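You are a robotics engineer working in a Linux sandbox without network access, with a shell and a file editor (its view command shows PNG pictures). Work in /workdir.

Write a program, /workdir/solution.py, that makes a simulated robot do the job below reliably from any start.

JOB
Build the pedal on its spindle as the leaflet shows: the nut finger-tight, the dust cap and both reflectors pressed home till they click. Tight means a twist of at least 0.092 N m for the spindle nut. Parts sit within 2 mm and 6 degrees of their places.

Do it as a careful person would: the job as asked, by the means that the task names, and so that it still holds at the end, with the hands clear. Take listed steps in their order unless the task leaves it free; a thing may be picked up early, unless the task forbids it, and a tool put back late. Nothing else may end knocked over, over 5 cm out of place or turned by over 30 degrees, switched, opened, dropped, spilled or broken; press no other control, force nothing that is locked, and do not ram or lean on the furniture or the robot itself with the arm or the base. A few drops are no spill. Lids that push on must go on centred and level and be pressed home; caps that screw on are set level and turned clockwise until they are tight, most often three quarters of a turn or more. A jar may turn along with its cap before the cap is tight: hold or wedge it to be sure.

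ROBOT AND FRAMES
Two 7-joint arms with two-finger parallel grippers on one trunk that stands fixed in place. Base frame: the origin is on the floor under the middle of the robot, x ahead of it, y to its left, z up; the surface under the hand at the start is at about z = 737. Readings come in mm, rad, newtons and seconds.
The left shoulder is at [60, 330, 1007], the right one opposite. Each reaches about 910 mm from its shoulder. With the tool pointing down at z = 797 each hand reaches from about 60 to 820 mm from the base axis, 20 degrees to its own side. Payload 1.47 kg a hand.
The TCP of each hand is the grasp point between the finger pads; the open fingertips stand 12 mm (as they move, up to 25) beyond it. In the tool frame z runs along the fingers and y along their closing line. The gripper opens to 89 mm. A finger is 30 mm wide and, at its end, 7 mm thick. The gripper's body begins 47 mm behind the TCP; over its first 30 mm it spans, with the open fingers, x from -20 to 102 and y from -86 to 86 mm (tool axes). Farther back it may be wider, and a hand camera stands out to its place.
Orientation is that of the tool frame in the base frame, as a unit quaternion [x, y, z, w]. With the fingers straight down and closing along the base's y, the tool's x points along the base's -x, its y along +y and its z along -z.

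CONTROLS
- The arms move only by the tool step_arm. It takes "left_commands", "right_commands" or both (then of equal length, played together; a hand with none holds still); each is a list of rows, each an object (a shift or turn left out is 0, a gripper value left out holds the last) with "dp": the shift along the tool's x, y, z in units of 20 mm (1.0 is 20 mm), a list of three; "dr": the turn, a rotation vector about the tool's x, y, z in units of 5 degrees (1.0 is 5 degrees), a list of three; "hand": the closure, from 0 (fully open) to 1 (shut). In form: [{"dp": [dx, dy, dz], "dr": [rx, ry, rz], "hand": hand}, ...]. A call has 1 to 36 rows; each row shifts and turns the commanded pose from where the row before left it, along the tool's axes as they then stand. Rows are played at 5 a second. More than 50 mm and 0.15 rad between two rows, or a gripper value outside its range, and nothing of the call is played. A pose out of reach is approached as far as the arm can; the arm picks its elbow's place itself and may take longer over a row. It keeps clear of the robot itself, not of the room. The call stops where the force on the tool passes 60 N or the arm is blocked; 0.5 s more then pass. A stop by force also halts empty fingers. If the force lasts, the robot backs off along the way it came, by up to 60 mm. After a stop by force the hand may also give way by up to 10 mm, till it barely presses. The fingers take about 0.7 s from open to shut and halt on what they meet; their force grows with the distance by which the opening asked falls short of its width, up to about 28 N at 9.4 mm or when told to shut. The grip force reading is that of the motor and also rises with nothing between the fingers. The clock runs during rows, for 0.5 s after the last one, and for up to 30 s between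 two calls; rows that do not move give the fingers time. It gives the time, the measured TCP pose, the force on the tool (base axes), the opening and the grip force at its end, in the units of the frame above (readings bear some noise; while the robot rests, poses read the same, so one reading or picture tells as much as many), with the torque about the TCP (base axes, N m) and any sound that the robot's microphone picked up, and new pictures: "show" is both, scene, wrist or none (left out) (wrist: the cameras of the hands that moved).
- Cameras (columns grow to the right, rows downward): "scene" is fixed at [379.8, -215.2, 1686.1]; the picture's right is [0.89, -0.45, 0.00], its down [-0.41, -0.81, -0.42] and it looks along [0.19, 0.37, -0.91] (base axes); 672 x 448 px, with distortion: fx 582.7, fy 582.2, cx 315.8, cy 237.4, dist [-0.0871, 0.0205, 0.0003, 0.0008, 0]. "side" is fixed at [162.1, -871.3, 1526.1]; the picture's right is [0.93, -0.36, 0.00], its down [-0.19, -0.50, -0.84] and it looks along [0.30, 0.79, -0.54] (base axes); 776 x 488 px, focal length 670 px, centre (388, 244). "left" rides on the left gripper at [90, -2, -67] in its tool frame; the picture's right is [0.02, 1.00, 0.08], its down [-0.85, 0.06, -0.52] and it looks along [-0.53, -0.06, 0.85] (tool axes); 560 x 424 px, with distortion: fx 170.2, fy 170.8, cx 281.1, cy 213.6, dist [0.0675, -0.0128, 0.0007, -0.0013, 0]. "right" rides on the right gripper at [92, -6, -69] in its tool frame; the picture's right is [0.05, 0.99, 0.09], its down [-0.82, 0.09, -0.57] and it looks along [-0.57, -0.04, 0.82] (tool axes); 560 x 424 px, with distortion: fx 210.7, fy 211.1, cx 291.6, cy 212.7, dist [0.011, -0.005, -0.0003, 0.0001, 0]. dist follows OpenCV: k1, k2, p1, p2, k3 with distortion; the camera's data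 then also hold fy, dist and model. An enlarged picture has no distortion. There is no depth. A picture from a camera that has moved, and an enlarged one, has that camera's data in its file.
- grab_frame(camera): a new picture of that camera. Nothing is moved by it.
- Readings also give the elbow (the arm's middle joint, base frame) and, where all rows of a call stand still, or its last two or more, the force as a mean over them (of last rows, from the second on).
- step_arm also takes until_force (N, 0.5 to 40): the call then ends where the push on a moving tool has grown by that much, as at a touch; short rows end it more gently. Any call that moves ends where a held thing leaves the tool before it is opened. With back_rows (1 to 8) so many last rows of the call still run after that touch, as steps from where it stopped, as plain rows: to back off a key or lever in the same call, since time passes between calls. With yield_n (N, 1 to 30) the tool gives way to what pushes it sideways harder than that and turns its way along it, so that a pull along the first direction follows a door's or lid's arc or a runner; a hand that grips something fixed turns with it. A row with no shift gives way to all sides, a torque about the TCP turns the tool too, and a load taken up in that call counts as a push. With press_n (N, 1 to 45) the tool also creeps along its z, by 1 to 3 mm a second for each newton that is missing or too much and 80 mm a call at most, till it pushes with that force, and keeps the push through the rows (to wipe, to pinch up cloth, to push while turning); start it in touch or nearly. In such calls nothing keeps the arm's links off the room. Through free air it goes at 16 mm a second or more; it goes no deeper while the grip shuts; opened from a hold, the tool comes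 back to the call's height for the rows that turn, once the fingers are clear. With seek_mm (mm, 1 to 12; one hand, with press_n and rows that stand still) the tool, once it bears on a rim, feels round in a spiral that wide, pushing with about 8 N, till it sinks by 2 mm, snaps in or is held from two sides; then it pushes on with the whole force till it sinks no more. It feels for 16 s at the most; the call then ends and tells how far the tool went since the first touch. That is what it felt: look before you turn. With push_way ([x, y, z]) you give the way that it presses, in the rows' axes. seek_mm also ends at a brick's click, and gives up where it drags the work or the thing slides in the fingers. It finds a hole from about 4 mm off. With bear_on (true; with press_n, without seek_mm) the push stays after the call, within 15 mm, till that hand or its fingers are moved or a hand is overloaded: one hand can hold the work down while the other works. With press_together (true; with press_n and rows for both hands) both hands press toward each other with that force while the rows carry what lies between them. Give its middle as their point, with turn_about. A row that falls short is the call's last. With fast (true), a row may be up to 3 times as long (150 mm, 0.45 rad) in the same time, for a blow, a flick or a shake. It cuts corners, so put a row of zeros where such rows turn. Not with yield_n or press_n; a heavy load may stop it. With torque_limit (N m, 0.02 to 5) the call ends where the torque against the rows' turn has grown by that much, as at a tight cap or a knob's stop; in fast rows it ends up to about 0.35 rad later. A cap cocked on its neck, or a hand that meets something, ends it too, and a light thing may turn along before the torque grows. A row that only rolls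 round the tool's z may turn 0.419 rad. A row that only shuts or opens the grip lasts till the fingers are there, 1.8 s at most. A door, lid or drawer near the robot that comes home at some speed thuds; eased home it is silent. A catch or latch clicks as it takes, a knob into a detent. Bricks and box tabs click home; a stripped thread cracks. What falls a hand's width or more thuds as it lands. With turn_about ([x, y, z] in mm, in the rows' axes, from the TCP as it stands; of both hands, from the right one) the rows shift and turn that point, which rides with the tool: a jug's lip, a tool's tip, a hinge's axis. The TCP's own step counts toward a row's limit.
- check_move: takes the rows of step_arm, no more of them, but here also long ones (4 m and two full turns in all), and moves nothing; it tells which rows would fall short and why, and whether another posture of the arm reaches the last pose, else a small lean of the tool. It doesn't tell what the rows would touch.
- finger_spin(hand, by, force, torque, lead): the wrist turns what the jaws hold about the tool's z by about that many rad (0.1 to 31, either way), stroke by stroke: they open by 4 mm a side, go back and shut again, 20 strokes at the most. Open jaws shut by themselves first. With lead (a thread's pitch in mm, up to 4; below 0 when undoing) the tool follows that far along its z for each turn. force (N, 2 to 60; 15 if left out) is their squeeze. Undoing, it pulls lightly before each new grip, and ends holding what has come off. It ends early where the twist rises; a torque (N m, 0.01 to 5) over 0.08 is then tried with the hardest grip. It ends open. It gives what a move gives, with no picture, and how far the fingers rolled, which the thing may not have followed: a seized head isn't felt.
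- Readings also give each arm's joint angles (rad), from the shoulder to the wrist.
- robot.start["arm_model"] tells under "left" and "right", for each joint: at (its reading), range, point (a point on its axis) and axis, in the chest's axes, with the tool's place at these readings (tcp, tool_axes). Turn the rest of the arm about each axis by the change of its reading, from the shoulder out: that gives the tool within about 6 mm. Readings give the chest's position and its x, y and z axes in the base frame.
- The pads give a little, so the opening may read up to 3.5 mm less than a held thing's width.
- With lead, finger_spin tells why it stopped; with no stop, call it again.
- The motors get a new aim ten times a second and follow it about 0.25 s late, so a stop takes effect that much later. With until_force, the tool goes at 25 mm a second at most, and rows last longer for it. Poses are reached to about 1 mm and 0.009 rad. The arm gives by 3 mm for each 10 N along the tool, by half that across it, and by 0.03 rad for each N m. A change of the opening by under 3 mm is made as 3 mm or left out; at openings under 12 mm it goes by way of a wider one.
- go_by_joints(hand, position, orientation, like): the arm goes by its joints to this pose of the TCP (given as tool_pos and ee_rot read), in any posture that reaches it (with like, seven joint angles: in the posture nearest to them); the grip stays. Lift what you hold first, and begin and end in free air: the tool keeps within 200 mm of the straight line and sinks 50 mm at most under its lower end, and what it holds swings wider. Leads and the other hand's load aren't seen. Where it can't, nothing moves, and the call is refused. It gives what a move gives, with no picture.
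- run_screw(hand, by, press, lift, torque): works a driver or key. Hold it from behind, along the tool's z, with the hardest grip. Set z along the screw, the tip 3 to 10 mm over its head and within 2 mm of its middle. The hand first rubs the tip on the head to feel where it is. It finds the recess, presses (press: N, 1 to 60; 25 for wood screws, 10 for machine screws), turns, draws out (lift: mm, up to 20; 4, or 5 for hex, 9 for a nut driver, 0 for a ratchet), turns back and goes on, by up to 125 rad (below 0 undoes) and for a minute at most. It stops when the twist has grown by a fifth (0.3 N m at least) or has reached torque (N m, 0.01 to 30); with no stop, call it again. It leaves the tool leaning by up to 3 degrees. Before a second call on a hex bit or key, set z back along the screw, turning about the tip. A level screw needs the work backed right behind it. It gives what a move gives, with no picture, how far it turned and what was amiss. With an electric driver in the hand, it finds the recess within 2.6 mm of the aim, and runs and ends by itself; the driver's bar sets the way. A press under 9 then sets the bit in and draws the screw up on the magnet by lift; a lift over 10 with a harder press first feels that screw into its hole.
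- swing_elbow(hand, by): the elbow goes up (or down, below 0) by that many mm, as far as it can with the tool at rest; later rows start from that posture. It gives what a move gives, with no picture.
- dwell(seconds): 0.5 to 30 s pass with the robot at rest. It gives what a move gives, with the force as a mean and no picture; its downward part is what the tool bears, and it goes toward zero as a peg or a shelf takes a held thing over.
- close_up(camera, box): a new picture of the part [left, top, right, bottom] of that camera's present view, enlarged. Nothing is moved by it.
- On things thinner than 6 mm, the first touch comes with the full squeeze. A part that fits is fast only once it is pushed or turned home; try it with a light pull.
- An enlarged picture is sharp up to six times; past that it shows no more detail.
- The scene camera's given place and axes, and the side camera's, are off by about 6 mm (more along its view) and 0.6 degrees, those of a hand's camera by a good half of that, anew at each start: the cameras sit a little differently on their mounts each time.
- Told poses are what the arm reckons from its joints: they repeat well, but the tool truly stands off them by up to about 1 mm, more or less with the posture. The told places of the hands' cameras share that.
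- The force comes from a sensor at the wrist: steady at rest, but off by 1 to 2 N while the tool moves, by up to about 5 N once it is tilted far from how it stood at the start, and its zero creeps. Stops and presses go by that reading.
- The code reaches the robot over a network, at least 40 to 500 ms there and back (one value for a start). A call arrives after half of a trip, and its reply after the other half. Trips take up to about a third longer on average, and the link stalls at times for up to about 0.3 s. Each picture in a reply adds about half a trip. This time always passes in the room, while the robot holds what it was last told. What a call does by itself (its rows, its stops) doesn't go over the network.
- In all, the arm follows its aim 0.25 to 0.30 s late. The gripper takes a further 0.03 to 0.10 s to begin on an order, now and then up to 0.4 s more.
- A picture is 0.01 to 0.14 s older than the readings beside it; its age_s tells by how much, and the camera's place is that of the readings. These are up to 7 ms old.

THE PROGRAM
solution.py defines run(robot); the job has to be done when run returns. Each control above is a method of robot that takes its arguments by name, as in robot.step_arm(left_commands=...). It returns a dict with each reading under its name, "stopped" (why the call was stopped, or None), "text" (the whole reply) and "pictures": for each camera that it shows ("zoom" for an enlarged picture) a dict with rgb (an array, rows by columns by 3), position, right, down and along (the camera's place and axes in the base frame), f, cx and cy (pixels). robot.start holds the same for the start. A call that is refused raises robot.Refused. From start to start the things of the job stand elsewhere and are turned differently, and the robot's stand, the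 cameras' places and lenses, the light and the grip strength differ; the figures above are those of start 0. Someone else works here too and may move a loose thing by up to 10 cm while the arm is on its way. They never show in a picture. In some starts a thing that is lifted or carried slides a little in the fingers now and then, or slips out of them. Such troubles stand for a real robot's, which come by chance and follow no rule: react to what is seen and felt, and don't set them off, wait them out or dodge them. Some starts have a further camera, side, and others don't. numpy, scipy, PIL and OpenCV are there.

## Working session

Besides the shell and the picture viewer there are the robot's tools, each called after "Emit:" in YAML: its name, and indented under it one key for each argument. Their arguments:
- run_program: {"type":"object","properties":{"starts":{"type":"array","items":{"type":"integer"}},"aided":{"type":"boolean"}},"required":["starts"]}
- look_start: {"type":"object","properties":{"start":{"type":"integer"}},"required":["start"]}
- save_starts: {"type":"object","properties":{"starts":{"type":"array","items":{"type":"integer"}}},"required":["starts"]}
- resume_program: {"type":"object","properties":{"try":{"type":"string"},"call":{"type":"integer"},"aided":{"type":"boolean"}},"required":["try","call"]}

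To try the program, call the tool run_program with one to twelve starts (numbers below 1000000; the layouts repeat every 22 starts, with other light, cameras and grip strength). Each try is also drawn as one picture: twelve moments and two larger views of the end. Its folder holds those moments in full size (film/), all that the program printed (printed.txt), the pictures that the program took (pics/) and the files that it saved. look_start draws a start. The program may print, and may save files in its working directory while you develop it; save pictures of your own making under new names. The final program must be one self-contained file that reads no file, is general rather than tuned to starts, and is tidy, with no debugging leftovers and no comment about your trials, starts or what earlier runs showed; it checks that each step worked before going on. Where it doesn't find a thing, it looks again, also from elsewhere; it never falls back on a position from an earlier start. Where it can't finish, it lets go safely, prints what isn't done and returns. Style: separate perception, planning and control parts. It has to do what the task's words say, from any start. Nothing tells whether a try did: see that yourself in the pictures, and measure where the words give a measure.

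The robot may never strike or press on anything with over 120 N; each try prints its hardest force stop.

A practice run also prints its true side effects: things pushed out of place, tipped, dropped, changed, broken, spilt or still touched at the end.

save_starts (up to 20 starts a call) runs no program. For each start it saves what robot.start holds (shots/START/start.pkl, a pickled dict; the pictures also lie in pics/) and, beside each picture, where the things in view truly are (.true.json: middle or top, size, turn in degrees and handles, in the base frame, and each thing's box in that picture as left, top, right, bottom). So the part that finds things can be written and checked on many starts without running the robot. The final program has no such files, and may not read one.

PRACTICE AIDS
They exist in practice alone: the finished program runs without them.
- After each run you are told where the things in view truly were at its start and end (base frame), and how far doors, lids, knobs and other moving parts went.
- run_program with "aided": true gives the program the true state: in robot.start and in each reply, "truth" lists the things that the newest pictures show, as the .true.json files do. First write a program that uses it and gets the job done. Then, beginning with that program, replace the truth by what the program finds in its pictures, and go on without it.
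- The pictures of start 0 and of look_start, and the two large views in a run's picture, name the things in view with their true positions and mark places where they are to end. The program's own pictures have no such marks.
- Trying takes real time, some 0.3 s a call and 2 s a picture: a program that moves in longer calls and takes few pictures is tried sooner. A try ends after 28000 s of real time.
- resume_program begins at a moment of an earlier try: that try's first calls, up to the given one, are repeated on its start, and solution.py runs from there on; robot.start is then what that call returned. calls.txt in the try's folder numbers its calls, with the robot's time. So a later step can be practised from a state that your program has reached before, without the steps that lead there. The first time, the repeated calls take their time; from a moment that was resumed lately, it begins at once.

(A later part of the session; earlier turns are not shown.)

```bash
cd /workdir && cat src/35_perception.py
```

```text
def crossing(views, points):
    """Where the lines of sight from the views through these points meet."""
    ways = [unit(point - view.eye) for view, point in zip(views, points)]
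    across = [np.eye(3) - np.outer(way, way) for way in ways]
    return np.linalg.solve(sum(across), sum(a @ view.eye for a, view in zip(across, views)))


def measure(views, shape, guesses, radius, spread, blockers=()):
    """Finds the shape in each of two views and fits it to both: (the poorer agreement, pose)."""
    found = [match(view, shape, guesses, radius, spread, blockers, level=False) for view in views]
    best = best_of(found)[1]
    middle = crossing(views, [apply(pose, shape.middle) for _, pose in found])
    crossed = shift(*middle - apply(best, shape.middle)) @ best
    poses = [refine(views, shape, pose, spread, reach, blockers)
             for pose, reach in ((best, 1.5), (crossed, 1.5), (crossed, shape.radius / 13))]
    return best_of((min(agreement(view, shape, pose, blockers) for view in views), pose) for pose in poses)


# ---------------------------------------------------------------------------------------------
# Perception: cameras, and finding things on the table
# ---------------------------------------------------------------------------------------------

SEEN = 0.3  # the agreement from which a shape counts as seen where it is expected
FOUND = 0.45  # the same for a search of the whole table
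SURE = 0.6  # from here on no other lookout needs trying
PLAIN = 0.7  # from here on no other pose needs trying
LOOSE = [4, 4, 4, 4, 4, 4]  # the spread of a fit to a loose part
PAINTS = {"blue": (-1, 0, 1), "orange": (1, 0, -1), "red": (1, -1.6, 0.6), "green": (-1, 1.6, -0.6),
          "black": (-0.3, -0.4, -0.3)}  # weights of the logarithms of red, green and blue


def picture_pose(picture):
    pose = shift(*picture["position"])
    pose[:3, :3] = Rotation.from_matrix(np.transpose([picture[k] for k in ("right", "down", "along")])).as_matrix()
    return pose


class Camera:
    """A hand's camera. Its mount is its pose in the tool frame."""

    def __init__(self, robot, side, tool):
        self.robot, self.side = robot, side
        self.lens = robot.grab_frame(camera=side)["pictures"][side]
        self.told = self.mount = inverse(tool) @ picture_pose(self.lens)
        self.calibrated = False

    def shoot(self, points):
        """An enlarged picture of these points of the tool frame, and the tool's pose according to it."""
        lens, local = self.lens, apply(inverse(self.mount), points)
        flat = np.clip(local[:, :2] / np.maximum(local[:, 2:], 1.0), -1.7, 1.7)
        square = np.minimum(dot(flat, flat), 3.0)[:, None]
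        k1, k2 = lens.get("dist", (0, 0))[:2]
        pixels = flat * (1 + k1 * square + k2 * square ** 2) * lens["f"] + [lens["cx"], lens["cy"]]
        size = np.array(lens["rgb"].shape[1::-1])
        low, high = np.clip([pixels.min(0), pixels.max(0)], 0, size)
        extent = size * max(1 / 6, *(high - low) / size)
        corner = np.clip((low + high - extent) / 2, 0, size - extent)
        frame = [int(round(value)) for value in (*corner, *corner + extent)]
        picture = self.robot.close_up(camera=self.side, box=frame)["pictures"]["zoom"]
        return picture, picture_pose(picture) @ inverse(self.told)

    def sight_fingers(self, width, which):
        """Sightings of some of the two fingers, for calibrating."""
        poses = [fingers(np.eye(4), width)[k][1] for k in which]
        picture, _ = self.shoot(np.vstack([around(apply(pose, finger_shape().points), 9) for pose in poses]))
        return [(View(picture, self.told), pose) for pose in poses]

    def calibrate(self, sightings):
        score, error = camera_error(sightings)
        if score > SEEN:
            self.mount, self.calibrated = error @ self.told, True


def paint_map(view, paint):
    return np.log(view.rgb + 8) @ np.float32(PAINTS[paint])


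def painted(view, part, pose, blockers=()):
    """Whether the part's colour shows where its outline deceives: one ring is like another, a reflector like a slot."""
    slotted = part.keyed and part.mounted
    if not slotted and part.paint not in ("red", "green", "black"):
        return True
    points = apply(pose, part.shape.cloud)
    points = points[unblocked(view, points, blockers)]
    if len(points) < 8:
        return False
    tints = paint_map(view, part.paint if slotted else "red")
    tints = sample(tints, view.project(points)[None]) - np.median(tints)
    if slotted:
        return np.median(tints) > 0.25
    green, red = np.percentile(tints, [8, 92])
    return part.paint == ("black" if max(red, -green) < 0.3 else "red" if red > -green else "green")


class Overhead:
    """A view redrawn as a map of a level plane, with the parts hidden by known things marked."""

    def __init__(self, view, low, high, height, cell):
        xs, ys = np.meshgrid(*[np.arange(a, b, cell) for a, b in zip(low, high)])
        self.view, self.cell, self.points = view, cell, np.dstack([xs, ys, np.full(xs.shape, height)])
        self.pixels = view.project(self.points)
        blur = max(0.3, 0.4 * cell / np.median(view.grain(self.points)))
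        self.tones = np.log(sample(cv2.GaussianBlur(view.rgb, (0, 0), blur), self.pixels) + 8)

    def blurred(self, image, size):
        return cv2.GaussianBlur(image, (0, 0), size / self.cell)

    def open_to_view(self, things):
        hidden = np.zeros(self.view.size[::-1], np.uint8)
        for shape, pose in [*things, *self.view.blockers]:
            pixels = np.clip(self.view.project(around(apply(pose, shape.points), 2.5)), -1e4, 1e4)
            cv2.fillConvexPoly(hidden, cv2.convexHull(pixels.astype(np.int32)), 255)
        return (sample(hidden, self.pixels) == 0) & self.view.shows(self.points)

    def open_ground(self, scene, part):
        """Where the part might show: on the table, the board, the block's top, or a peg if it is round."""
        pegs = scene.fittings[:len(PEGS)] if part.round else ()
        slab, *spindle = scene.block_shape.solids
        local = apply(inverse(scene.block), self.view.cast(self.pixels, apply(scene.block, slab.span[1] * UP)))
        on_top = abs(local).max(-1) < 48 * scene.scale
        others = scene.things(scene.block_shape, *pegs)[1:] + [(Shape(spindle), scene.block)]
        return self.open_to_view(others) & (on_top | self.open_to_view([(Shape([slab]), scene.block)]))

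    def contrast(self):
        """The tones against those of the ground round about."""
        ground = cv2.medianBlur(np.uint8(70 * (self.tones - 2)), 2 * int(45 / self.cell) + 1)
        return self.tones - (np.float32(ground) / 70 + 2)

    def peaks(self, scores, count, apart):
        """The highest (score, point), keeping a distance from each other."""
        scores, found = scores.copy(), []
        while len(found) < count and scores.max() > 0:
            row, col = np.unravel_index(scores.argmax(), scores.shape)
            found.append((float(scores[row, col]), self.points[row, col]))
            cv2.circle(scores, (int(col), int(row)), int(apart / self.cell), 0, -1)
        return found

    def spots(self, part, ground):
        """Places that look like the part in colour and size."""
        likeness = self.contrast @ np.float32(PAINTS[part.paint])
        size = 2.5 if part.paint == "orange" else min(part.shape.radius / 2.2, 10)
        scores = self.blurred(likeness * ground, size)
        window = np.ones((2 * int(2.5 * size / self.cell) + 1,) * 2, np.uint8)
        scores = np.minimum(scores, cv2.morphologyEx(scores, cv2.MORPH_TOPHAT, window))
        return self.peaks(scores, 6, max(12, 0.6 * part.shape.radius))

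    def busy_spots(self, part, ground):
        """Places with edges in all directions, as on bare steel, which has no colour of its own."""
        fine = self.blurred(self.tones, 0.7)
        slope = cv2.Scharr(fine, -1, 1, 0) + 1j * cv2.Scharr(fine, -1, 0, 1)
        field = (slope ** 2).sum(-1) * ground
        total, real, imaginary = [self.blurred(np.float32(values), 0.5 * part.shape.radius)
                                  for values in (abs(field), field.real, field.imag)]
        return self.peaks(np.sqrt(np.maximum(total - np.hypot(real, imaginary), 0)), 6, 14)


def block_spots(overhead):
    """Places where something blue-grey is ringed by wood."""
    blueness = overhead.blurred(overhead.tones @ np.float32(PAINTS["blue"]), 6)

    def ring(radius):
        return np.array([ndimage.shift(blueness, radius / overhead.cell * spin[:2, 0], order=0, mode="nearest")
                         for spin in spins(22.5)])
    scores = np.percentile(ring(32), 25, axis=0) - np.percentile(ring(80), 75, axis=0)
    return [point for _, point in overhead.peaks(np.float32(scores * overhead.open_to_view([])), 3, 60)]


def sight_block(view, point):
    """The view and a pose, of any size, in which the block shows near this point; None if it does not."""
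    guesses = [shift(*point) @ spin @ grown(size) for spin in spins(5, 90) for size in (0.88, 0.92, 0.96, 1.0, 1.05)]
    score, pose = match(view, block_shape(), guesses, 35, [5, 5, 10, 0.3, 0.3, 5])
    return (view, pose) if score > FOUND else None


def size_block(sightings):
    """The block's pose and scale from two sightings. Highlights on its round edges make it look a little small."""
    (views, poses), shape = zip(*sightings), block_shape()

    def best(guesses, reach):
        fits = [refine(views, shape, guess, [4, 4, 4, 0.6, 0.6, 2, 0.03], reach) for guess in guesses]
        return max(fits, key=lambda one: sum(agreement(view, shape, one) for view in views) + 4 * length(one[:3, 0]))

    middles = [apply(pose, 27 * UP) for pose in poses]
    met = crossing(views, middles)
    pose = best([about(view.eye, grown(size * length(met - view.eye) / length(middle - view.eye))) @ pose
                 for view, pose, middle in zip(views, poses, middles) for size in (0.97, 1, 1.03)], 2.5)
    between = (views[0].eye + views[1].eye) / 2
    pose = best([about(between, grown(size)) @ pose for size in np.linspace(0.97, 1.03, 13)], 1.2)
    return upright(pose, np.zeros(3)), float(length(pose[:3, 0]))


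def track_board(view, scene):
    """Brings the places of the board and of the block up to date from one view, as far as they show in it."""
    def tracked(shape, pose):
        guesses = [pose @ turn(z=angle) for angle in range(-42, 43, 3)]
        score, found = match(view, shape, guesses, 110, [5, 5, 0.001, 0.001, 0.001, 5])
        return upright(found, np.zeros(3)) if score > SEEN else pose

    scene.move_board(tracked(scene.board_shape, scene.board))
    scene.move_block(tracked(scene.block_shape, scene.block))


def board_side(view, block, scale):
    """The square block's pose, turned so that the board and its fittings lie as in the view."""
    shapes = [board_shape(), *fitting_shapes()[3:]]
    return best_of((sum(Trace(view, shape, block @ spin @ grown(scale)).best_shift(1, 4)[0] for shape in shapes),
                    block @ spin) for spin in spins(90))[1]


def find_leaflet(view, scene):
    """The pose of the sheet, from the step to white at its foot behind the board; None if there is none."""
    brightness = cv2.GaussianBlur(-paint_map(view, "black"), (0, 0), 1)
    depths, sides = np.arange(150, 380, 2.0), np.arange(-400, 401, 10.0)
    grid = np.dstack([*np.meshgrid(depths, sides), np.zeros((len(sides), len(depths)))])
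    found = []
    for angle in np.arange(-30, 31):
        frame = placed(scene.board, [*scene.board[:2, 3], scene.table]) @ turn(z=angle)
        points = apply(frame, grid)
        seen = view.shows(points) & ~scene.over_board(points - 10 * frame[:3, 0])
        step = ndimage.correlate1d(sample(brightness, view.project(points)), np.repeat([-1, 0, 1], [5, 1, 5]) / 5, 1)
        scores = ndimage.uniform_filter1d(np.where(seen, np.tanh(2 * step), 0.15), 41, 0, mode="constant")
        row, col = np.unravel_index(scores.argmax(), scores.shape)
        found.append((scores[row, col], frame @ shift(*grid[row, col])))
    score, pose = best_of(found)
    return pose if score > 0.25 else None


def resting_guesses(view, scene, part, point, rotations):
    """The part lying in each of these ways, so that its middle shows where this point does."""
    poses, pixel = [], view.project(point)
    for rotation in rotations:
        middle = point
        for _ in range(2):
            pose = part.resting(rotation, scene.ground(middle))
            middle = view.cast(pixel, apply(pose, part.shape.middle))
        poses.append(part.resting(rotation, scene.ground(middle)))
    return poses


def leads(overheads, scene, part):
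    """The places where the part is most likely to lie, by colour, by texture and by outline."""
    grounds = [overhead.open_ground(scene, part) for overhead in overheads]
    cues = [Overhead.spots] * (part.paint in PAINTS) + [Overhead.busy_spots] * (part.paint in ("steel", "red", "green"))
    ranked = []
    for cue in cues:
        found = sorted(((strength, overhead.view, point) for overhead, ground in zip(overheads, grounds)
                        for strength, point in cue(overhead, part, ground)), key=lambda entry: -entry[0])
        for strength, view, point in found[:10 if len(part.rests) < 30 else 4]:
            grain = view.grain(point)
            shrink = max(1, round(part.shape.radius / 32 / grain))
            outline = max(Trace(view, part.shape, guess).best_shift(shrink, 0.6 * part.shape.radius / grain)[0]
                          for guess in resting_guesses(view, scene, part, point, part.rests))
            ranked.append((outline * np.sqrt(strength / found[0][0]), point))
    points = []
    for _, point in sorted(ranked, key=lambda entry: -entry[0]):
        if all(length(point - other) > 10 for other in points):
            points.append(point)
    return points[:4]


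def likeliest(view, shape, fits):
    """The best of these (agreement, pose). Of two that agree alike, the one that accounts for more edges wins."""
    return max(fits, key=lambda entry: entry[0] * Trace(view, shape, entry[1]).weights.sum() ** 0.15)


def homed_in(find, part, pose, angle, propped):
    """The best (agreement, pose) that find gives for guesses round this pose.

    A part that may be propped up is tipped this way and that for as long as it then shows better.
    """
    def turned(axes, by):
        middle = apply(pose, part.shape.middle)
        return [pose] + [about(middle, turn(*sign * by * axis)) @ pose for axis in axes for sign in (-1, 1)]

    before, (score, pose) = 0.0, find(turned([UP], angle))
    while propped and max(before + 0.02, SEEN) < score < PLAIN + 0.1:
        before, (score, pose) = score, best_of([(score, pose), find(turned(pose[:3, :3].T, 10))])
    return score, pose


def recognise(view, scene, part, point):
    """How well the part shows near this point, lying on any face or propped up: (agreement, pose).

    A fit that rests on few edges counts for less.
    """
    blockers, shape, propped = scene.standing(part.shape), part.shape, scene.may_prop(part, point)
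    find = functools.partial(match, view, shape, radius=4, spread=LOOSE, blockers=blockers)

    def best(rotations):
        _, pose = find(resting_guesses(view, scene, part, point, rotations), radius=6 + 0.6 * shape.radius)
        fits = [homed_in(find, part, pose @ flip, 5, propped and (part.round or part.sided)) for flip in part.flips]
        return likeliest(view, shape, fits)

    score, pose = best(part.rests)
    if propped and score < PLAIN:
        step, leans = (12, (23, 90)) if part is scene.body else (12 if part.keyed else 30, (20, 40, 60, 78))
        leaning = best([spin @ turn(x=lean) @ turn(z=90) for spin in spins(step) for lean in leans])
        score, pose = best_of([(score, pose), leaning]) if leaning[0] > PLAIN - 0.1 else (score, pose)
    rotation = placed(part.squared(pose, 12 if propped else 45), 0)
    rested, = resting_guesses(view, scene, part, apply(pose, shape.middle), [rotation])
    outline, whole = [trace.weights.sum() + 1 for trace in (
        Trace(view, shape, pose, scene.things(shape)[1:]), Trace(view, shape, shift(*point - shape.middle)))]
    return score * painted(view, part, pose, blockers) * min(outline / whole, 1) ** 0.3, rested


# ---------------------------------------------------------------------------------------------
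# Perception: measuring from close by
# ---------------------------------------------------------------------------------------------

def gauge(views, scene, pose):
    """Brings the kit's size up to date from two views of the body, its largest part. Returns the body's pose."""
    body, blockers = scene.body, scene.standing(scene.body.shape)
    growth = length(refine(views, body.shape, pose, LOOSE + [0.02], 1.2, blockers)[:3, 0])
    scene.gauged.append(scene.scale * growth)
    if abs(np.median(scene.gauged) - scene.scale) > 0.002:
        scene.resize(float(np.median(scene.gauged)))
    return refine(views, body.shape, pose, LOOSE, 1.2, blockers)


def measure_loose(views, scene, part):
    """Brings a loose part's pose up to date. Returns whether it is still where it was seen."""
    blockers, middle = scene.standing(part.shape), part.middle
    find = functools.partial(measure, views, part.shape, radius=14, spread=LOOSE, blockers=blockers)
    propped = scene.may_prop(part, middle)
    score, pose = likeliest(views[0], part.shape,
                            [homed_in(find, part, part.pose @ flip, 10, propped) for flip in part.flips])
    if score < SEEN or not any(painted(view, part, pose, blockers) for view in views):
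        return False
    if part is scene.body and score > FOUND:
        pose = gauge(views, scene, pose)
    pose = part.squared(pose, 8 if propped else 20)
    offset = apply(pose, part.shape.middle) - middle
    if length(offset) < 8:
        scene.reframe(shift(*offset[:2]))
    rise = apply(pose, part.shape.points)[:, 2].min() - scene.ground(middle + offset)[2]
    if abs(rise) < 8:  # more than the two hands' cameras differ by, less than the board is thick
        scene.reframe(shift(z=rise))
    part.pose = pose
    return True


def measure_upright(views, scene, shape, pose, period, lean=0.1):
    """Measures a thing that may have slid or turned about its upright axis: (agreement, pose)."""
    found, spread = (-1.0, pose), [4, 4, 4, lean, lean, 3]
    for angles in ((0, -5, 5), np.arange(0, period, 6)):
        guesses = [(found[1] if found[0] > FOUND else pose) @ turn(z=angle) for angle in angles]
        found = best_of([found, measure(views, shape, guesses, 14, spread, scene.standing(shape))])
        if found[0] > SURE + 0.05:
            break
    turned = heading(found[1][:3, 0]) - heading(pose[:3, 0])
    return found[0], found[1] @ turn(z=wrapped(turned, period) - turned)


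def measure_fixture(views, scene):
    """Brings the poses of the block and of the body on it up to date. Returns whether they were seen."""
    body = scene.body
    score, pose = measure_upright(views, scene, scene.block_shape, scene.block, 90)
    block = upright(pose, UP * SPINDLE_TIP * scene.scale) if score > FOUND else scene.block
    if not body.mounted:
        scene.move_block(block)
        return score > FOUND
    bare, wobbly = score > SURE, not scene.top_bearing.seated
    score, pose = measure_upright(views, scene, body.shape, body.pose, 180, 2 if wobbly else 0.1)
    if bare and score < SEEN / 2 and not body.seated:  # it has come off the spindle
        body.pose, body.mounted = None, False
    if score < FOUND:
        return False
    found = gauge(views, scene, pose) if score > SURE else pose
    pose = upright(found, UP * 0.9 * body.shape.high[2])
    if body.seated:  # it hides much of the block, and tells the spindle's place better
        block = placed(block, place(found if wobbly else pose) - place(body.seat.home))
    scene.move_block(block)
    scene.move_body(pose)
    if body.seated and wobbly:
        score, block = measure(views, thread_shape().scaled(scene.scale), [block], 3, [1, 1, 0.1, 0.01, 0.01, 0.01],
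                               scene.standing(scene.block_shape))
        if score > FOUND:
            scene.block = placed(scene.block, [*block[:2, 3], scene.block[2, 3]])
    return True


def measure_mounted(views, scene, part):
    """Brings up to date the pose of a part that was let go on its seat. Returns whether it is still there."""
    home, blockers = scene.home(part), scene.standing(part.shape)
    heights = np.arange(0, max(apply(inverse(home), place(part.pose))[2], 0) + 4, 4)

    def best(turns):
        guesses = [home @ shift(z=height) @ spin for height in heights for spin in turns]
        return measure(views, part.shape, guesses, 3, [0.5, 0.5, 3, 3, 3, 6], blockers)

    score, pose = best(spins(15, 60) if part.seat.threaded else [np.eye(4)])
    if part.round and score < SURE:  # it may hang askew
        score, pose = best_of([(score, pose), best([spin @ turn(x=lean) for spin in spins(30) for lean in (14, 28)])])
    offset = apply(inverse(home) @ pose, part.shape.middle) - part.shape.middle
    if score < (FOUND if part.round else SEEN) or length(offset[:2]) > 4 or offset[2] < -3:
        return False
    part.pose = pose
    return any(painted(view, part, pose, blockers) for view in views)


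def height_above_home(scene, part):
    return part.middle[2] - apply(scene.home(part), part.shape.middle)[2]


def body_skew(scene, way):
    """How far the mounted body is turned from facing this way with a broad side."""
    return wrapped(heading(scene.body.pose[:3, 1]) - heading(way), 180)


def blur_all_but_orange(view):
    """Rids the view of edges that could be taken for a reflector's short ends. Bright wood is a little orange, too."""
    redness = cv2.GaussianBlur(np.log(view.rgb + 8) @ np.float32([1, -1, 0]), (0, 0), 1)
    orange = redness > np.median(redness) + 0.1 + view.rgb[..., 0] / 1000
    sharp = np.minimum(5 * cv2.GaussianBlur(np.float32(orange), (0, 0), 3.5), 1)[..., None]
    view.rgb, view.fields = sharp * view.rgb + (1 - sharp) * cv2.GaussianBlur(view.rgb, (0, 0), 12), {}


def measure_held(view, tool, part, expected):
    """The held part's pose in the tool frame, or None. It may have slid, swung or rolled between the pads."""
    pivot, sideways = UP * (fingertip(10) - 6), turn(z=heading(tool[:3, 1]) - 90)
    spread = [0.7, 0.5, 2, 0.5, 2, 0.5 if part.keyed else 4]
    if part.keyed and abs(expected[1, 1]) > 0.7:  # of a slab seen face on, the distance and the swing hardly show
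        spread[0] = spread[4] = 0.25
    if part.paint == "orange":
        blur_all_but_orange(view)
    swung = [about(pivot, turn(y=angle)) @ expected for angle in range(-48, 49, 8)]
    rolled = [expected @ turn(z=angle) for angle in range(-24, 25, 8)]
    score, pose = match(view, part.shape, [tool @ expected], 2.5, spread, axes=sideways, level=False)
    if score < SURE:
        moved = match(view, part.shape, tool @ np.array(swung + rolled), 12, spread, axes=sideways, level=False)
        score, pose = moved if moved[0] > score + 0.1 else (score, pose)
    sight = unit(min(apply(pose, part.shape.points), key=lambda point: point[2]) - view.eye)
    farther = dot(apply(pose @ inverse(expected), pivot) - apply(tool, pivot), sight)
    if part.keyed and abs(farther) < 1.8:  # so thin a part does not show its distance that closely
        pose = shift(*-farther * sight) @ pose
    return inverse(tool) @ pose if score > SEEN else None
```

```bash
cd /workdir && cat src/60_job.py
```

```text
# ---------------------------------------------------------------------------------------------
# The job: moving about and looking
# ---------------------------------------------------------------------------------------------

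TABLE = 737.0  # its rough height, till the cameras have measured it
OVERVIEWS = [(600, 60), (600, -120), (560, 260), (560, -260), (480, 0), (690, 150), (690, -150)]
NUT_LEAD = 1.25  # mm a turn
NUT_SNUG, NUT_TIGHT = 0.05, 0.145  # N m; tight is well over the 0.092 asked for


class Worker:
    """The two arms with their cameras. One works at a time while the other is parked."""

    def __init__(self, robot):
        self.arms = {side: Arm(robot, side) for side in ("left", "right")}
        self.cameras = {side: Camera(robot, side, arm.pose) for side, arm in self.arms.items()}
        self.arm = self.arms["right"]
        self.scene = self.planner = None
        self.lookouts = itertools.cycle(OVERVIEWS)
        self.part = self.grip = self.source = None  # what the working hand holds, how, and where it took it

    @property
    def load(self):
        return [apply(inverse(self.grip.frame), self.part.shape.points)] if self.part else []

    @property
    def room(self):
        return Room(self.scene, self.part)

    def check_hold(self):
        if self.part and not self.arm.holds(self.grip.width, self.part.give + 0.5):
            part, self.part = self.part, None
            pose = self.arm.pose @ inverse(self.grip.frame)
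            part.mounted = length((pose - self.scene.home(part))[:2, 3]) < 4  # its seat is then the first place to look
            part.pose = pose if part.mounted else None
            raise Setback(f"the {part.name} is not in the fingers")

    def travel(self, pose):
        """Takes the working hand to a pose, over whatever is in the way."""
        arm = self.arm
        for attempt, tolerance in enumerate((1.2, 1.5, 1.5, 2.5)):
            corners = [pose] if self.scene is None else route(
                self.room, arm.shoulder, arm.pose, pose, arm.width, self.load, arm.twist)
            poses = self.way_through(corners) + [pose] * 3
            restless = arm.side == "left" and min(map(tilt, poses)) < 150  # its elbow may then make for the wall
            for leg in np.array_split(poses, len(poses) // (3 if restless else 9) + 1):
                if len(poses) > 7:
                    self.mind_elbow()
                start = arm.pose
                going = arm.play(leg)
                self.check_hold()
                if not going:
                    arm.move(start, 25)
                    self.ease(afresh=attempt == 1)
                    break
            if arm.reached(pose, tolerance):
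                return
        raise Setback(f"the {arm.side} hand did not get where it was sent")

    def mind_elbow(self):
        """Keeps the elbow up. The tool may waver as it swings, so that waits for free air."""
        arm = self.arm
        if arm.elbow_astray and (
                self.scene is None or self.room.lift(arm.shoulder, arm.pose[None], arm.width, TRAVEL, self.load) < 2):
            arm.raise_elbow()

    def ease(self, afresh=False):
        """Brings the working arm back into an easy posture if it has left it."""
        arm = self.arm
        if arm.wound or afresh:
            arm.move(shift(z=max(TABLE + 300 - arm.pose[2, 3], 0)) @ arm.pose, 25)
            if not any(map(arm.unwind, easy_poses(arm.shoulder))):
                arm.straighten_wrist()  # the tool then swings less as the forearm rolls back
                any(map(arm.unwind, easy_poses(arm.shoulder)))
        self.mind_elbow()

    def park(self):
        self.ease()
        self.travel(parking(self.arm.shoulder))
        self.arm.grip(13)

    def way_through(self, corners):
        arm, poses = self.arm, []
        for start, end in zip([arm.pose, *corners], corners):
            poses += sweep(arm.shoulder, start, end, 0.0 if poses else arm.twist)
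        return poses[1:]

    def use(self, side):
        """Makes this the working hand."""
        if side != self.arm.side:
            self.park()
            self.arm = self.arms[side]
        self.ease()
        camera = self.cameras[side]
        for x, y in ((560, 280), (600, 120), (660, 300)):
            if camera.calibrated:
                break
            self.travel(overview(x, np.copysign(y, self.arm.shoulder[1]), TABLE))
            self.arm.grip(24)
            sightings = camera.sight_fingers(self.arm.width, (0, 1))
            self.arm.grip(89)
            camera.calibrate(sightings + [s for k in (0, 1) for s in camera.sight_fingers(self.arm.width, (k,))])

    def look(self, points):
        arm, camera = self.arm, self.cameras[self.arm.side]
        picture, arm.pose = camera.shoot(apply(inverse(arm.pose), points))
        blockers = fingers(arm.pose, arm.width) + [(shape, arm.pose) for shape in hand_shapes(round(arm.width))[:5]]
        return View(picture, arm.pose @ camera.mount, blockers)

    def look_twice(self, tool, points):
        """Two views of the points from above this pose of the tool."""
        arm, views = self.arm, []
        pair = viewpoints(self.room, arm.shoulder, tool, arm.width, self.load)
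        for pose in sorted(pair, key=lambda pose: length(place(pose) - place(arm.pose))):
            self.travel(pose)
            views.append(self.look(points))
            if self.part:
                views[-1].blockers.append((self.part.shape, arm.pose @ inverse(self.grip.frame)))
        return views

    def look_at_fixture(self, tool):
        scene = self.scene
        shown = [(scene.block_shape, scene.block)] + [(part.shape, part.pose) for part in scene.parts if part.mounted]
        views = self.look_twice(tool, around(np.vstack([apply(pose, shape.points) for shape, pose in shown]), 7))
        if not measure_fixture(views, scene):
            self.planner.avoid(self.arm.side, tool)
            self.find_board(600, scene.block[1, 3])
            raise Setback("the spindle did not show where it was")
        return views

    def hover(self, x, y):
        """Takes a camera high above this place."""
        y = np.clip(y, -300, 300)
        beyond = y * np.sign(self.arm.shoulder[1]) < -130
        self.use(("left" if y > 0 else "right") if beyond and not self.part else self.arm.side)
        self.travel(overview(x, y, TABLE))
        if not self.part and self.arm.width < 85:
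            self.arm.grip(89)

    def map_table(self, low, high, height, cell):
        corners = [(x, y, height) for x in (low[0], high[0]) for y in (low[1], high[1])]
        return Overhead(self.look(corners), low, high, height, cell)

    def survey(self):
        """Finds the spindle's block, and from two views of it the height of the table and the kit's size."""
        self.use("left")
        for x, y in OVERVIEWS:
            self.hover(x, y)
            overhead = self.map_table((x - 220, y - 400), (x + 300, y + 300), TABLE + 38, 3)
            for point in block_spots(overhead):
                first = sight_block(self.look(around([point, point + 50 * UP], 95)), point - 26 * UP)
                if first is None:
                    continue
                self.travel(overview(x, y - np.copysign(220, y or -self.arm.shoulder[1]), TABLE))
                second = sight_block(self.look(around([point, point + 50 * UP], 95)), place(first[1]))
                if second is not None:
                    block, scale = size_block([first, second])
                    self.scene = Scene(board_side(overhead.view, block, scale), scale)
                    self.planner = Planner(self.scene, {side: arm.shoulder for side, arm in self.arms.items()})
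                    return
        raise Setback("the spindle was not found")

    def find_board(self, x, y):
        """Looks from above this place whether the board has moved."""
        self.hover(x, y)
        track_board(self.look(around(apply(self.scene.board, self.scene.board_shape.points), 50)), self.scene)

    def search(self, wanted):
        """Looks for all parts whose places are not known, from one place after another till the wanted one is found."""
        scene, middle = self.scene, self.scene.board[1, 3]
        lost = {part: (FOUND, None) for part in scene.parts if part.pose is None}
        for x, y in itertools.islice(self.lookouts, len(OVERVIEWS)):
            self.find_board(x, middle + y)
            if scene.leaflet is None:
                behind = apply(scene.board, [(230, -220, 0), (230, 220, 0)])
                scene.leaflet = find_leaflet(self.look(around(behind, 90)), scene)
            centre = np.array([200 + 0.7 * x, middle + 0.42 * y])
            overheads = [self.map_table(centre + corner, centre + corner + (320, 430), scene.table + 15, 0.8)
                         for corner in itertools.product((-300, -10), (-410, -20))]
            for part in sorted(lost, key=lambda part: -part.shape.radius):
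                lost[part] = best_of([lost[part], *self.follow_up(part, leads(overheads, scene, part))])
                if lost[part][0] > SURE:
                    _, part.pose = lost.pop(part)
            if not any(part is wanted or part.tall for part in lost):
                return
        for part, (_, pose) in lost.items():
            part.pose = pose
        if wanted.pose is None:
            raise Setback(f"the {wanted.name} was not found")

    def follow_up(self, part, points):
        """Yields how well, and in what pose, the part shows at each of these points, till that is plain."""
        for point in points:
            score, pose = recognise(self.look(around(point, 1.3 * part.shape.radius + 10)), self.scene, part, point)
            yield score, pose
            if score > PLAIN:
                return


# ---------------------------------------------------------------------------------------------
# The job: building the pedal
# ---------------------------------------------------------------------------------------------

class Builder(Worker):
    def adopt(self, plan):
        if plan is None:
            raise Setback("no hand can get at it")
        self.use(plan.side)
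        return plan

    def way_to_fetch(self, part, change):
        """A plan for taking a loose part, or else for dragging it into the open; or None."""
        scene, planner = self.scene, self.planner
        plan, outward = planner.transfer(part, self.arm.side, change=change), part.middle - place(scene.block)
        if plan is None and scene.body.seated and length(outward) < 75 and abs(body_skew(scene, outward)) > 20:
            self.turn_body(outward)  # its wings are in the way
            plan = planner.transfer(part, self.arm.side, change=change)
        return plan or planner.drag(part, self.arm.side, change)

    def settle_on_plan(self, part):
        """How to fetch a loose part, after measuring it from where the hand will come."""
        sighted, change = None, 0.5
        for _ in range(8):
            plan = self.way_to_fetch(part, change)
            if plan is None:
                break
            self.use(plan.side)
            arm, tool = self.arm, part.pose @ plan.grip.frame
            if sighted and sighted[0] is arm and length(rotation_vector(inverse(sighted[1]) @ tool)) < 35:
                return plan
            corners = [shift(z=110) @ tool, tool, shift(z=110) @ tool, shift(z=20) @ plan.end, plan.end]
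            if not arm.can_play(self.way_through(corners)):
                self.planner.avoid(arm.side, plan.end if arm.can_play(self.way_through(corners[:3])) else tool)
                continue
            arm.grip(plan.grip.opening)
            if not measure_loose(self.look_twice(tool, around(part.middle, part.shape.radius + 16)), self.scene, part):
                self.planner.avoid(arm.side, tool)
                break
            sighted, change = (arm, tool), 5 * change
        part.pose = None
        raise Setback("it could not be taken from where it was last seen")

    def drag(self, part, plan):
        """Sets the shut fingers lightly on a loose part and draws it along."""
        arm, tool = self.arm, part.pose @ plan.grip.frame
        slide = plan.end @ inverse(tool)
        arm.grip(0)
        self.travel(shift(z=20) @ tool)
        self.planner.avoid(arm.side, tool)
        arm.approach(shift(z=PUSH_GAP) @ tool)
        arm.press(PUSH_GAP + 3, 2, 1.8)
        arm.move(shift(z=-3) @ arm.pose)
        arm.move(slide @ arm.pose, 2, until_force=5)
        arm.retreat(shift(z=20) @ arm.pose)
        part.pose = slide @ part.pose

    def pick(self, part, plan):
        """Grips a loose part and lifts it off its place."""
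        arm, grip, tool = self.arm, plan.grip, part.pose @ plan.grip.frame
        arm.grip(grip.opening)
        self.travel(tool @ shift(z=-STANDOFF))
        self.planner.avoid(arm.side, tool)
        zero = arm.force
        arm.approach(tool)
        arm.clasp(grip.width, part.soft)
        gripped = arm.holds(grip.width, part.give) and arm.width < grip.width + 2
        if not (gripped and arm.work_free(place(part.pose), zero)):
            arm.move(tool)
            self.let_go(grip)
            raise Setback("it did not come away in the fingers")
        self.part, self.grip, self.source = part, grip, tool
        self.check_hold()

    def let_go(self, grip):
        self.arm.grip(grip.opening)
        if self.part:
            self.part.pose, self.part = self.arm.pose @ inverse(grip.frame), None
        self.arm.retreat(self.arm.pose @ shift(z=-STANDOFF))

    def look_at_held(self):
        """Measures how the part sits in the fingers."""
        part, expected = self.part, inverse(self.grip.frame)
        view = self.look(around(apply(self.arm.pose @ expected, part.shape.points), 14))
        held = measure_held(view, self.arm.pose, part, expected)
        if held is not None:
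            self.grip = replace(self.grip, frame=inverse(held))
            if tilt(self.grip.frame @ expected) > 7:
                raise Setback("it has turned in the fingers")

    def put_down(self, tool):
        """Lowers the held part till it touches, at about this pose of the tool, and lets go."""
        part = self.part
        self.travel(shift(z=20) @ tool)
        self.arm.press(30, 2, 1.8)
        self.check_hold()
        self.let_go(self.grip)
        part.pose = part.squared(part.pose, 12)

    def set_aside(self, plan):
        """Puts the held part down where it can be gripped anew."""
        rest = plan.end @ inverse(self.grip.frame)
        self.travel(shift(z=30) @ plan.end)
        self.look_at_held()
        self.put_down(rest @ self.grip.frame)

    def above_seat(self, plan, height):
        """The tool's pose that holds the part this high above where it meets its seat."""
        return aim(self.scene, self.part, inverse(self.grip.frame), plan.end, self.part.seat.mouth + height)

    def touch_down(self, plan, offset, force):
        """Lowers the held part a little way onto its seat. Returns how high above its home it then is."""
        top = self.part.seat.mouth + 2.5
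        self.arm.move(shift(*offset) @ self.above_seat(plan, 2.5))
        return top - self.arm.press(min(9, top + 1 - plan.height), force, 1.8)

    def slide_on(self, plan, offset, inward):
        """Feels the held part onto its seat, from this far off the middle. Returns whether it has caught."""
        arm, seat = self.arm, self.part.seat
        rim = seat.mouth
        if seat.shallow:  # a touch off centre tells just how high the rim is
            rim = self.touch_down(plan, 3 * arm.pose[:3, 1], 2)
            arm.move(shift(z=4) @ arm.pose)
        height = self.touch_down(plan, offset, min(5, arm.purchase)) + seat.mouth - rim
        if seat.threaded:
            return height < seat.caught and self.start_thread()
        for _ in range(3):
            if self.part.keyed and height > seat.mouth - 5:  # the slot's lips are lower than its back
                arm.move(shift(*1.1 * inward) @ arm.pose)
                height -= arm.press(6, 4, 1.8)
        if plan.height < height < max(seat.mouth - 1.5, seat.caught):
            height -= arm.press(height - plan.height + 1, min(8, arm.purchase), 4)
        return height < seat.caught

    def insert(self, part, plan):
        """Sets the held part onto its seat, by sight and then by feel, and lets go."""
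        scene, arm = self.scene, self.arm
        for aside, outward in ((0, 0), (0, 1.4), (0.8, 1.4), (-0.8, 1.4), (0, 3)):
            self.look_at_fixture(self.above_seat(plan, 0))  # a miss may turn the body or shift the block
            self.look_at_held()
            self.travel(self.above_seat(plan, 7))
            self.look_at_held()
            inward = -np.sign(part.seat.home[0, 3]) * scene.home(part)[:3, 0]
            unsure = np.cross(UP, inward if part.keyed else arm.pose[:3, 1])
            caught = self.slide_on(plan, aside * unsure - outward * inward, inward)
            self.check_hold()
            if caught:
                self.let_go(self.grip)
                part.mounted, part.locked = True, part.seat.clicks and arm.clicked
                return
            arm.move(self.above_seat(plan, 7))
        self.planner.avoid(arm.side, plan.end)
        self.grip = replace(self.grip, misses=self.grip.misses + 1)
        raise Setback("it did not go on")

    def start_thread(self):
        """Turns the held nut on the spindle's tip till a light pull no longer lifts it. Returns whether it holds."""
        arm, axis = self.arm, place(self.scene.block)
        for _ in range(3):
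            arm.play([shift(z=-2.5) @ about(axis, turn(z=-angle)) @ arm.pose for angle in range(0, 31, 5)])
            arm.move(arm.measured)
            if arm.is_held_down():
                return True
        return False

    def push(self, part, plan):
        """Presses a mounted part down with the ends of the fingers."""
        arm, seat = self.arm, part.seat
        proud = apply(part.pose, part.shape.points)[:, 2].max() - apply(self.scene.home(part), part.shape.high)[2]
        tool = shift(z=proud) @ plan.end
        clear = shift(z=max(seat.mouth - proud, 10)) @ tool
        arm.grip(seat.opening)
        self.travel(clear)
        self.planner.avoid(arm.side, plan.end)
        arm.approach(tool)
        if seat.clicks:
            sunk = arm.press(PUSH_GAP + proud + 6, seat.force, 3.5, to_click=True)
            stuck = not arm.clicked and sunk < PUSH_GAP + proud + 4
        else:
            part.resistance = min(part.resistance, arm.work_down(proud, seat.force, place(self.scene.block)))
            stuck = part.resistance == seat.force and arm.pose[2, 3] > plan.end[2, 3] + 2
        if stuck and part is not self.scene.body:  # the body is a loose fit, and its neck is thin
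            arm.press_hardest()
        arm.grip(arm.width + 8)
        part.locked |= arm.clicked
        arm.retreat(shift(z=clear[2, 3] - arm.pose[2, 3]) @ arm.pose)

    def tighten(self, nut, plan):
        """Runs the nut down its thread, and does the last of it slowly so that the block doesn't turn along."""
        arm = self.arm
        tool = shift(z=max(height_above_home(self.scene, nut), 0)) @ plan.end
        arm.grip(plan.grip.opening)
        self.travel(shift(z=15) @ tool)
        arm.approach(tool)
        for _ in range(6):
            nut.locked = arm.spin(31, NUT_SNUG, NUT_LEAD) and arm.wrench(NUT_TIGHT)
            if nut.locked or arm.width < plan.grip.width or arm.pose[2, 3] < plan.end[2, 3] - 1:
                break
        arm.grip(plan.grip.opening)
        arm.retreat(shift(z=20) @ arm.pose)

    def drive_home(self, part):
        """Pushes or screws a mounted part down till it is seen at home, and has clicked or is tight."""
        scene, threaded = self.scene, part.seat.threaded
        choose, act = (self.planner.tighten, self.tighten) if threaded else (self.planner.push, self.push)
        self.planner.failures.clear()
        seen_by, unseen = None, 0
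        for _ in range(7):
            plan = self.adopt(choose(part, self.arm.side))
            if seen_by is self.arm:  # the two arms' frames differ, so each goes by its own camera
                act(part, plan)
            self.arm.grip(70)
            views = self.look_at_fixture(plan.end)
            if part is scene.body or measure_mounted(views, scene, part):
                seen_by, unseen = self.arm, 0
                fast = part.locked or not (threaded or part.seat.clicks)
                if fast and abs(height_above_home(scene, part)) < part.seat.slack:
                    part.seated = True
                    return
                continue
            seen_by, unseen = None, unseen + 1
            self.planner.avoid(self.arm.side, plan.end)
            if unseen == 3:
                part.pose, part.mounted = None, False
                raise Setback("it did not stay on")
        raise Setback("it did not go home")

    def turn_body(self, way):
        """Turns the body on the spindle till a broad side of it faces this way."""
        scene, body = self.scene, self.scene.body
        for _ in range(4):
            if abs(body_skew(scene, way)) < 2.5:
                return
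            plan = self.adopt(self.planner.swivel(body, self.arm.side, -body_skew(scene, way)))
            frame = inverse(body.pose) @ plan.end
            self.arm.grip(plan.grip.opening)
            self.look_at_fixture(plan.end)
            self.travel(body.pose @ frame @ shift(z=-40))
            self.arm.approach(body.pose @ frame)
            self.arm.grip(plan.grip.width - 4)
            self.arm.move(about(place(body.pose), turn(z=-body_skew(scene, way))) @ self.arm.pose, 5)
            self.let_go(plan.grip)
            self.planner.avoid(self.arm.side, plan.end)
            self.look_at_fixture(plan.end)
        raise Setback("the body did not stay as it was turned")

    def fit(self, part):
        """One step of the leaflet, taken up again wherever it went wrong."""
        self.planner.failures.clear()
        setbacks = []
        for _ in range(20):
            try:
                if part.pose is None:
                    self.search(part)
                if not part.mounted and not self.part:
                    plan = self.settle_on_plan(part)
                    if not plan.grip.width:
                        self.drag(part, plan)
                        continue
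                    self.pick(part, plan)
                if not part.mounted:
                    plan = self.planner.transfer(part, self.arm.side, replace(self.grip, cost=0))
                    if plan is None:
                        self.put_down(self.source)
                        continue
                    if plan.height is None:
                        self.set_aside(plan)
                        continue
                    self.insert(part, plan)
                if not part.seated:
                    self.drive_home(part)
                if self.scene.body.mounted:
                    self.turn_body(self.scene.block[:3, 0])  # square on the block, as in the leaflet
                return
            except Setback as setback:
                print(f"{part.name}: {setback}")
                setbacks.append(str(setback))
                if setbacks[-8:] == setbacks[-1:] * 8:
                    break
        raise Setback(f"the {part.name} could not be fitted")

    def withdraw(self):
        """Puts back what is still held, and takes the hand clear."""
        for _ in range(3):
            try:
                if self.part:
                    self.put_down(self.source)
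                return self.park()
            except Setback as setback:
                print(f"withdrawing: {setback}")

    def build(self):
        undone = [part.name for part in kit(1.0)]
        try:
            self.survey()
            for part in self.scene.parts:
                self.fit(part)
                print(f"{undone.pop(0)}: fitted")
        except Setback as setback:
            print(f"Stopped, as {setback}. Not done: {', '.join(undone)}.")
        self.withdraw()


def run(robot):
    Builder(robot).build()
```

```bash
cd /workdir && cat src/00_head.py src/10_geometry.py && grep -n "def finger_shape" -A32 src/25_kit.py
```

```text
"""Builds a bicycle pedal on its spindle with a two-armed robot.

Parts of this file, each using only those before it:
  geometry    poses and small helpers
  shapes      models of the parts, the block, the board and the gripper
  kit         where each part belongs and how it may be held; the scene as far as it is known
  perception  finds and measures things in the pictures of the hand cameras
  planning    chooses hands, grips and free spots, within reach and clear of other things
  control     moves one arm: free motion, gripping, pushing by feel
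  job         the leaflet's steps, each checked and repeated where needed

Units are mm, degrees and newtons. A pose is a 4 x 4 matrix in the base frame.
"""
import functools
import itertools
import re
from dataclasses import dataclass, replace

import cv2
import numpy as np
from scipy import ndimage
from scipy.spatial.transform import Rotation


# ---------------------------------------------------------------------------------------------
# Geometry
# ---------------------------------------------------------------------------------------------

UP = np.array([0.0, 0.0, 1.0])


def shift(x=0.0, y=0.0, z=0.0):
    pose = np.eye(4)
    pose[:3, 3] = x, y, z
    return pose


def turn(x=0.0, y=0.0, z=0.0):
    """The pose turned by this rotation vector."""
    pose = np.eye(4)
    pose[:3, :3] = cv2.Rodrigues(np.radians([x, y, z]).astype(float))[0]
    return pose


def nudge(values):
    """The pose given by three shifts and a rotation vector."""
    return shift(*values[:3]) @ turn(*values[3:6])


def inverse(pose):
    return np.linalg.inv(pose)


def place(pose):
    return pose[:3, 3].copy()


def placed(pose, point):
    """The same orientation at another point."""
    pose = pose.copy()
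    pose[:3, 3] = point
    return pose


def apply(pose, points):
    return np.asarray(points, float) @ pose[:3, :3].T + pose[:3, 3]


def about(point, rotation):
    """The motion that turns space about this point."""
    return shift(*point) @ rotation @ shift(*-np.asarray(point, float))


def rotation_vector(pose):
    return Rotation.from_matrix(pose[:3, :3]).as_rotvec(degrees=True)


def length(vectors):
    return np.linalg.norm(vectors, axis=-1)


def unit(vectors):
    return vectors / np.maximum(length(vectors), 1e-9)[..., None]


def dot(a, b):
    return np.sum(a * b, axis=-1)


def angle_between(a, b):
    return np.degrees(np.arctan2(length(np.cross(a, b)), dot(a, b)))


def turn_onto(a, b):
    """The shortest turn that takes direction a to direction b."""
    return turn(*unit(np.cross(a, b)) * angle_between(a, b))


def heading(vector):
    return np.degrees(np.arctan2(vector[1], vector[0]))


def wrapped(angle, period=360.0):
    return (angle + period / 2) % period - period / 2


def tilt(pose):
    return angle_between(pose[:3, 2], UP)


def upright(pose, point):
    """The pose stood upright about one of its own points, without any growth."""
    return placed(turn(z=heading(pose[:3, 0])), apply(pose, point)) @ shift(*-np.asarray(point, float))


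def grown(scale):
    return np.diag([scale, scale, scale, 1.0])


def around(points, margin):
    """Points that enclose these with a margin."""
    return (np.reshape(points, (-1, 1, 3)) + margin * np.vstack([np.eye(3), -np.eye(3)])).reshape(-1, 3)


def best_of(entries):
    """The entry whose first item, its score, is the highest."""
    return max(entries, key=lambda entry: entry[0])
```

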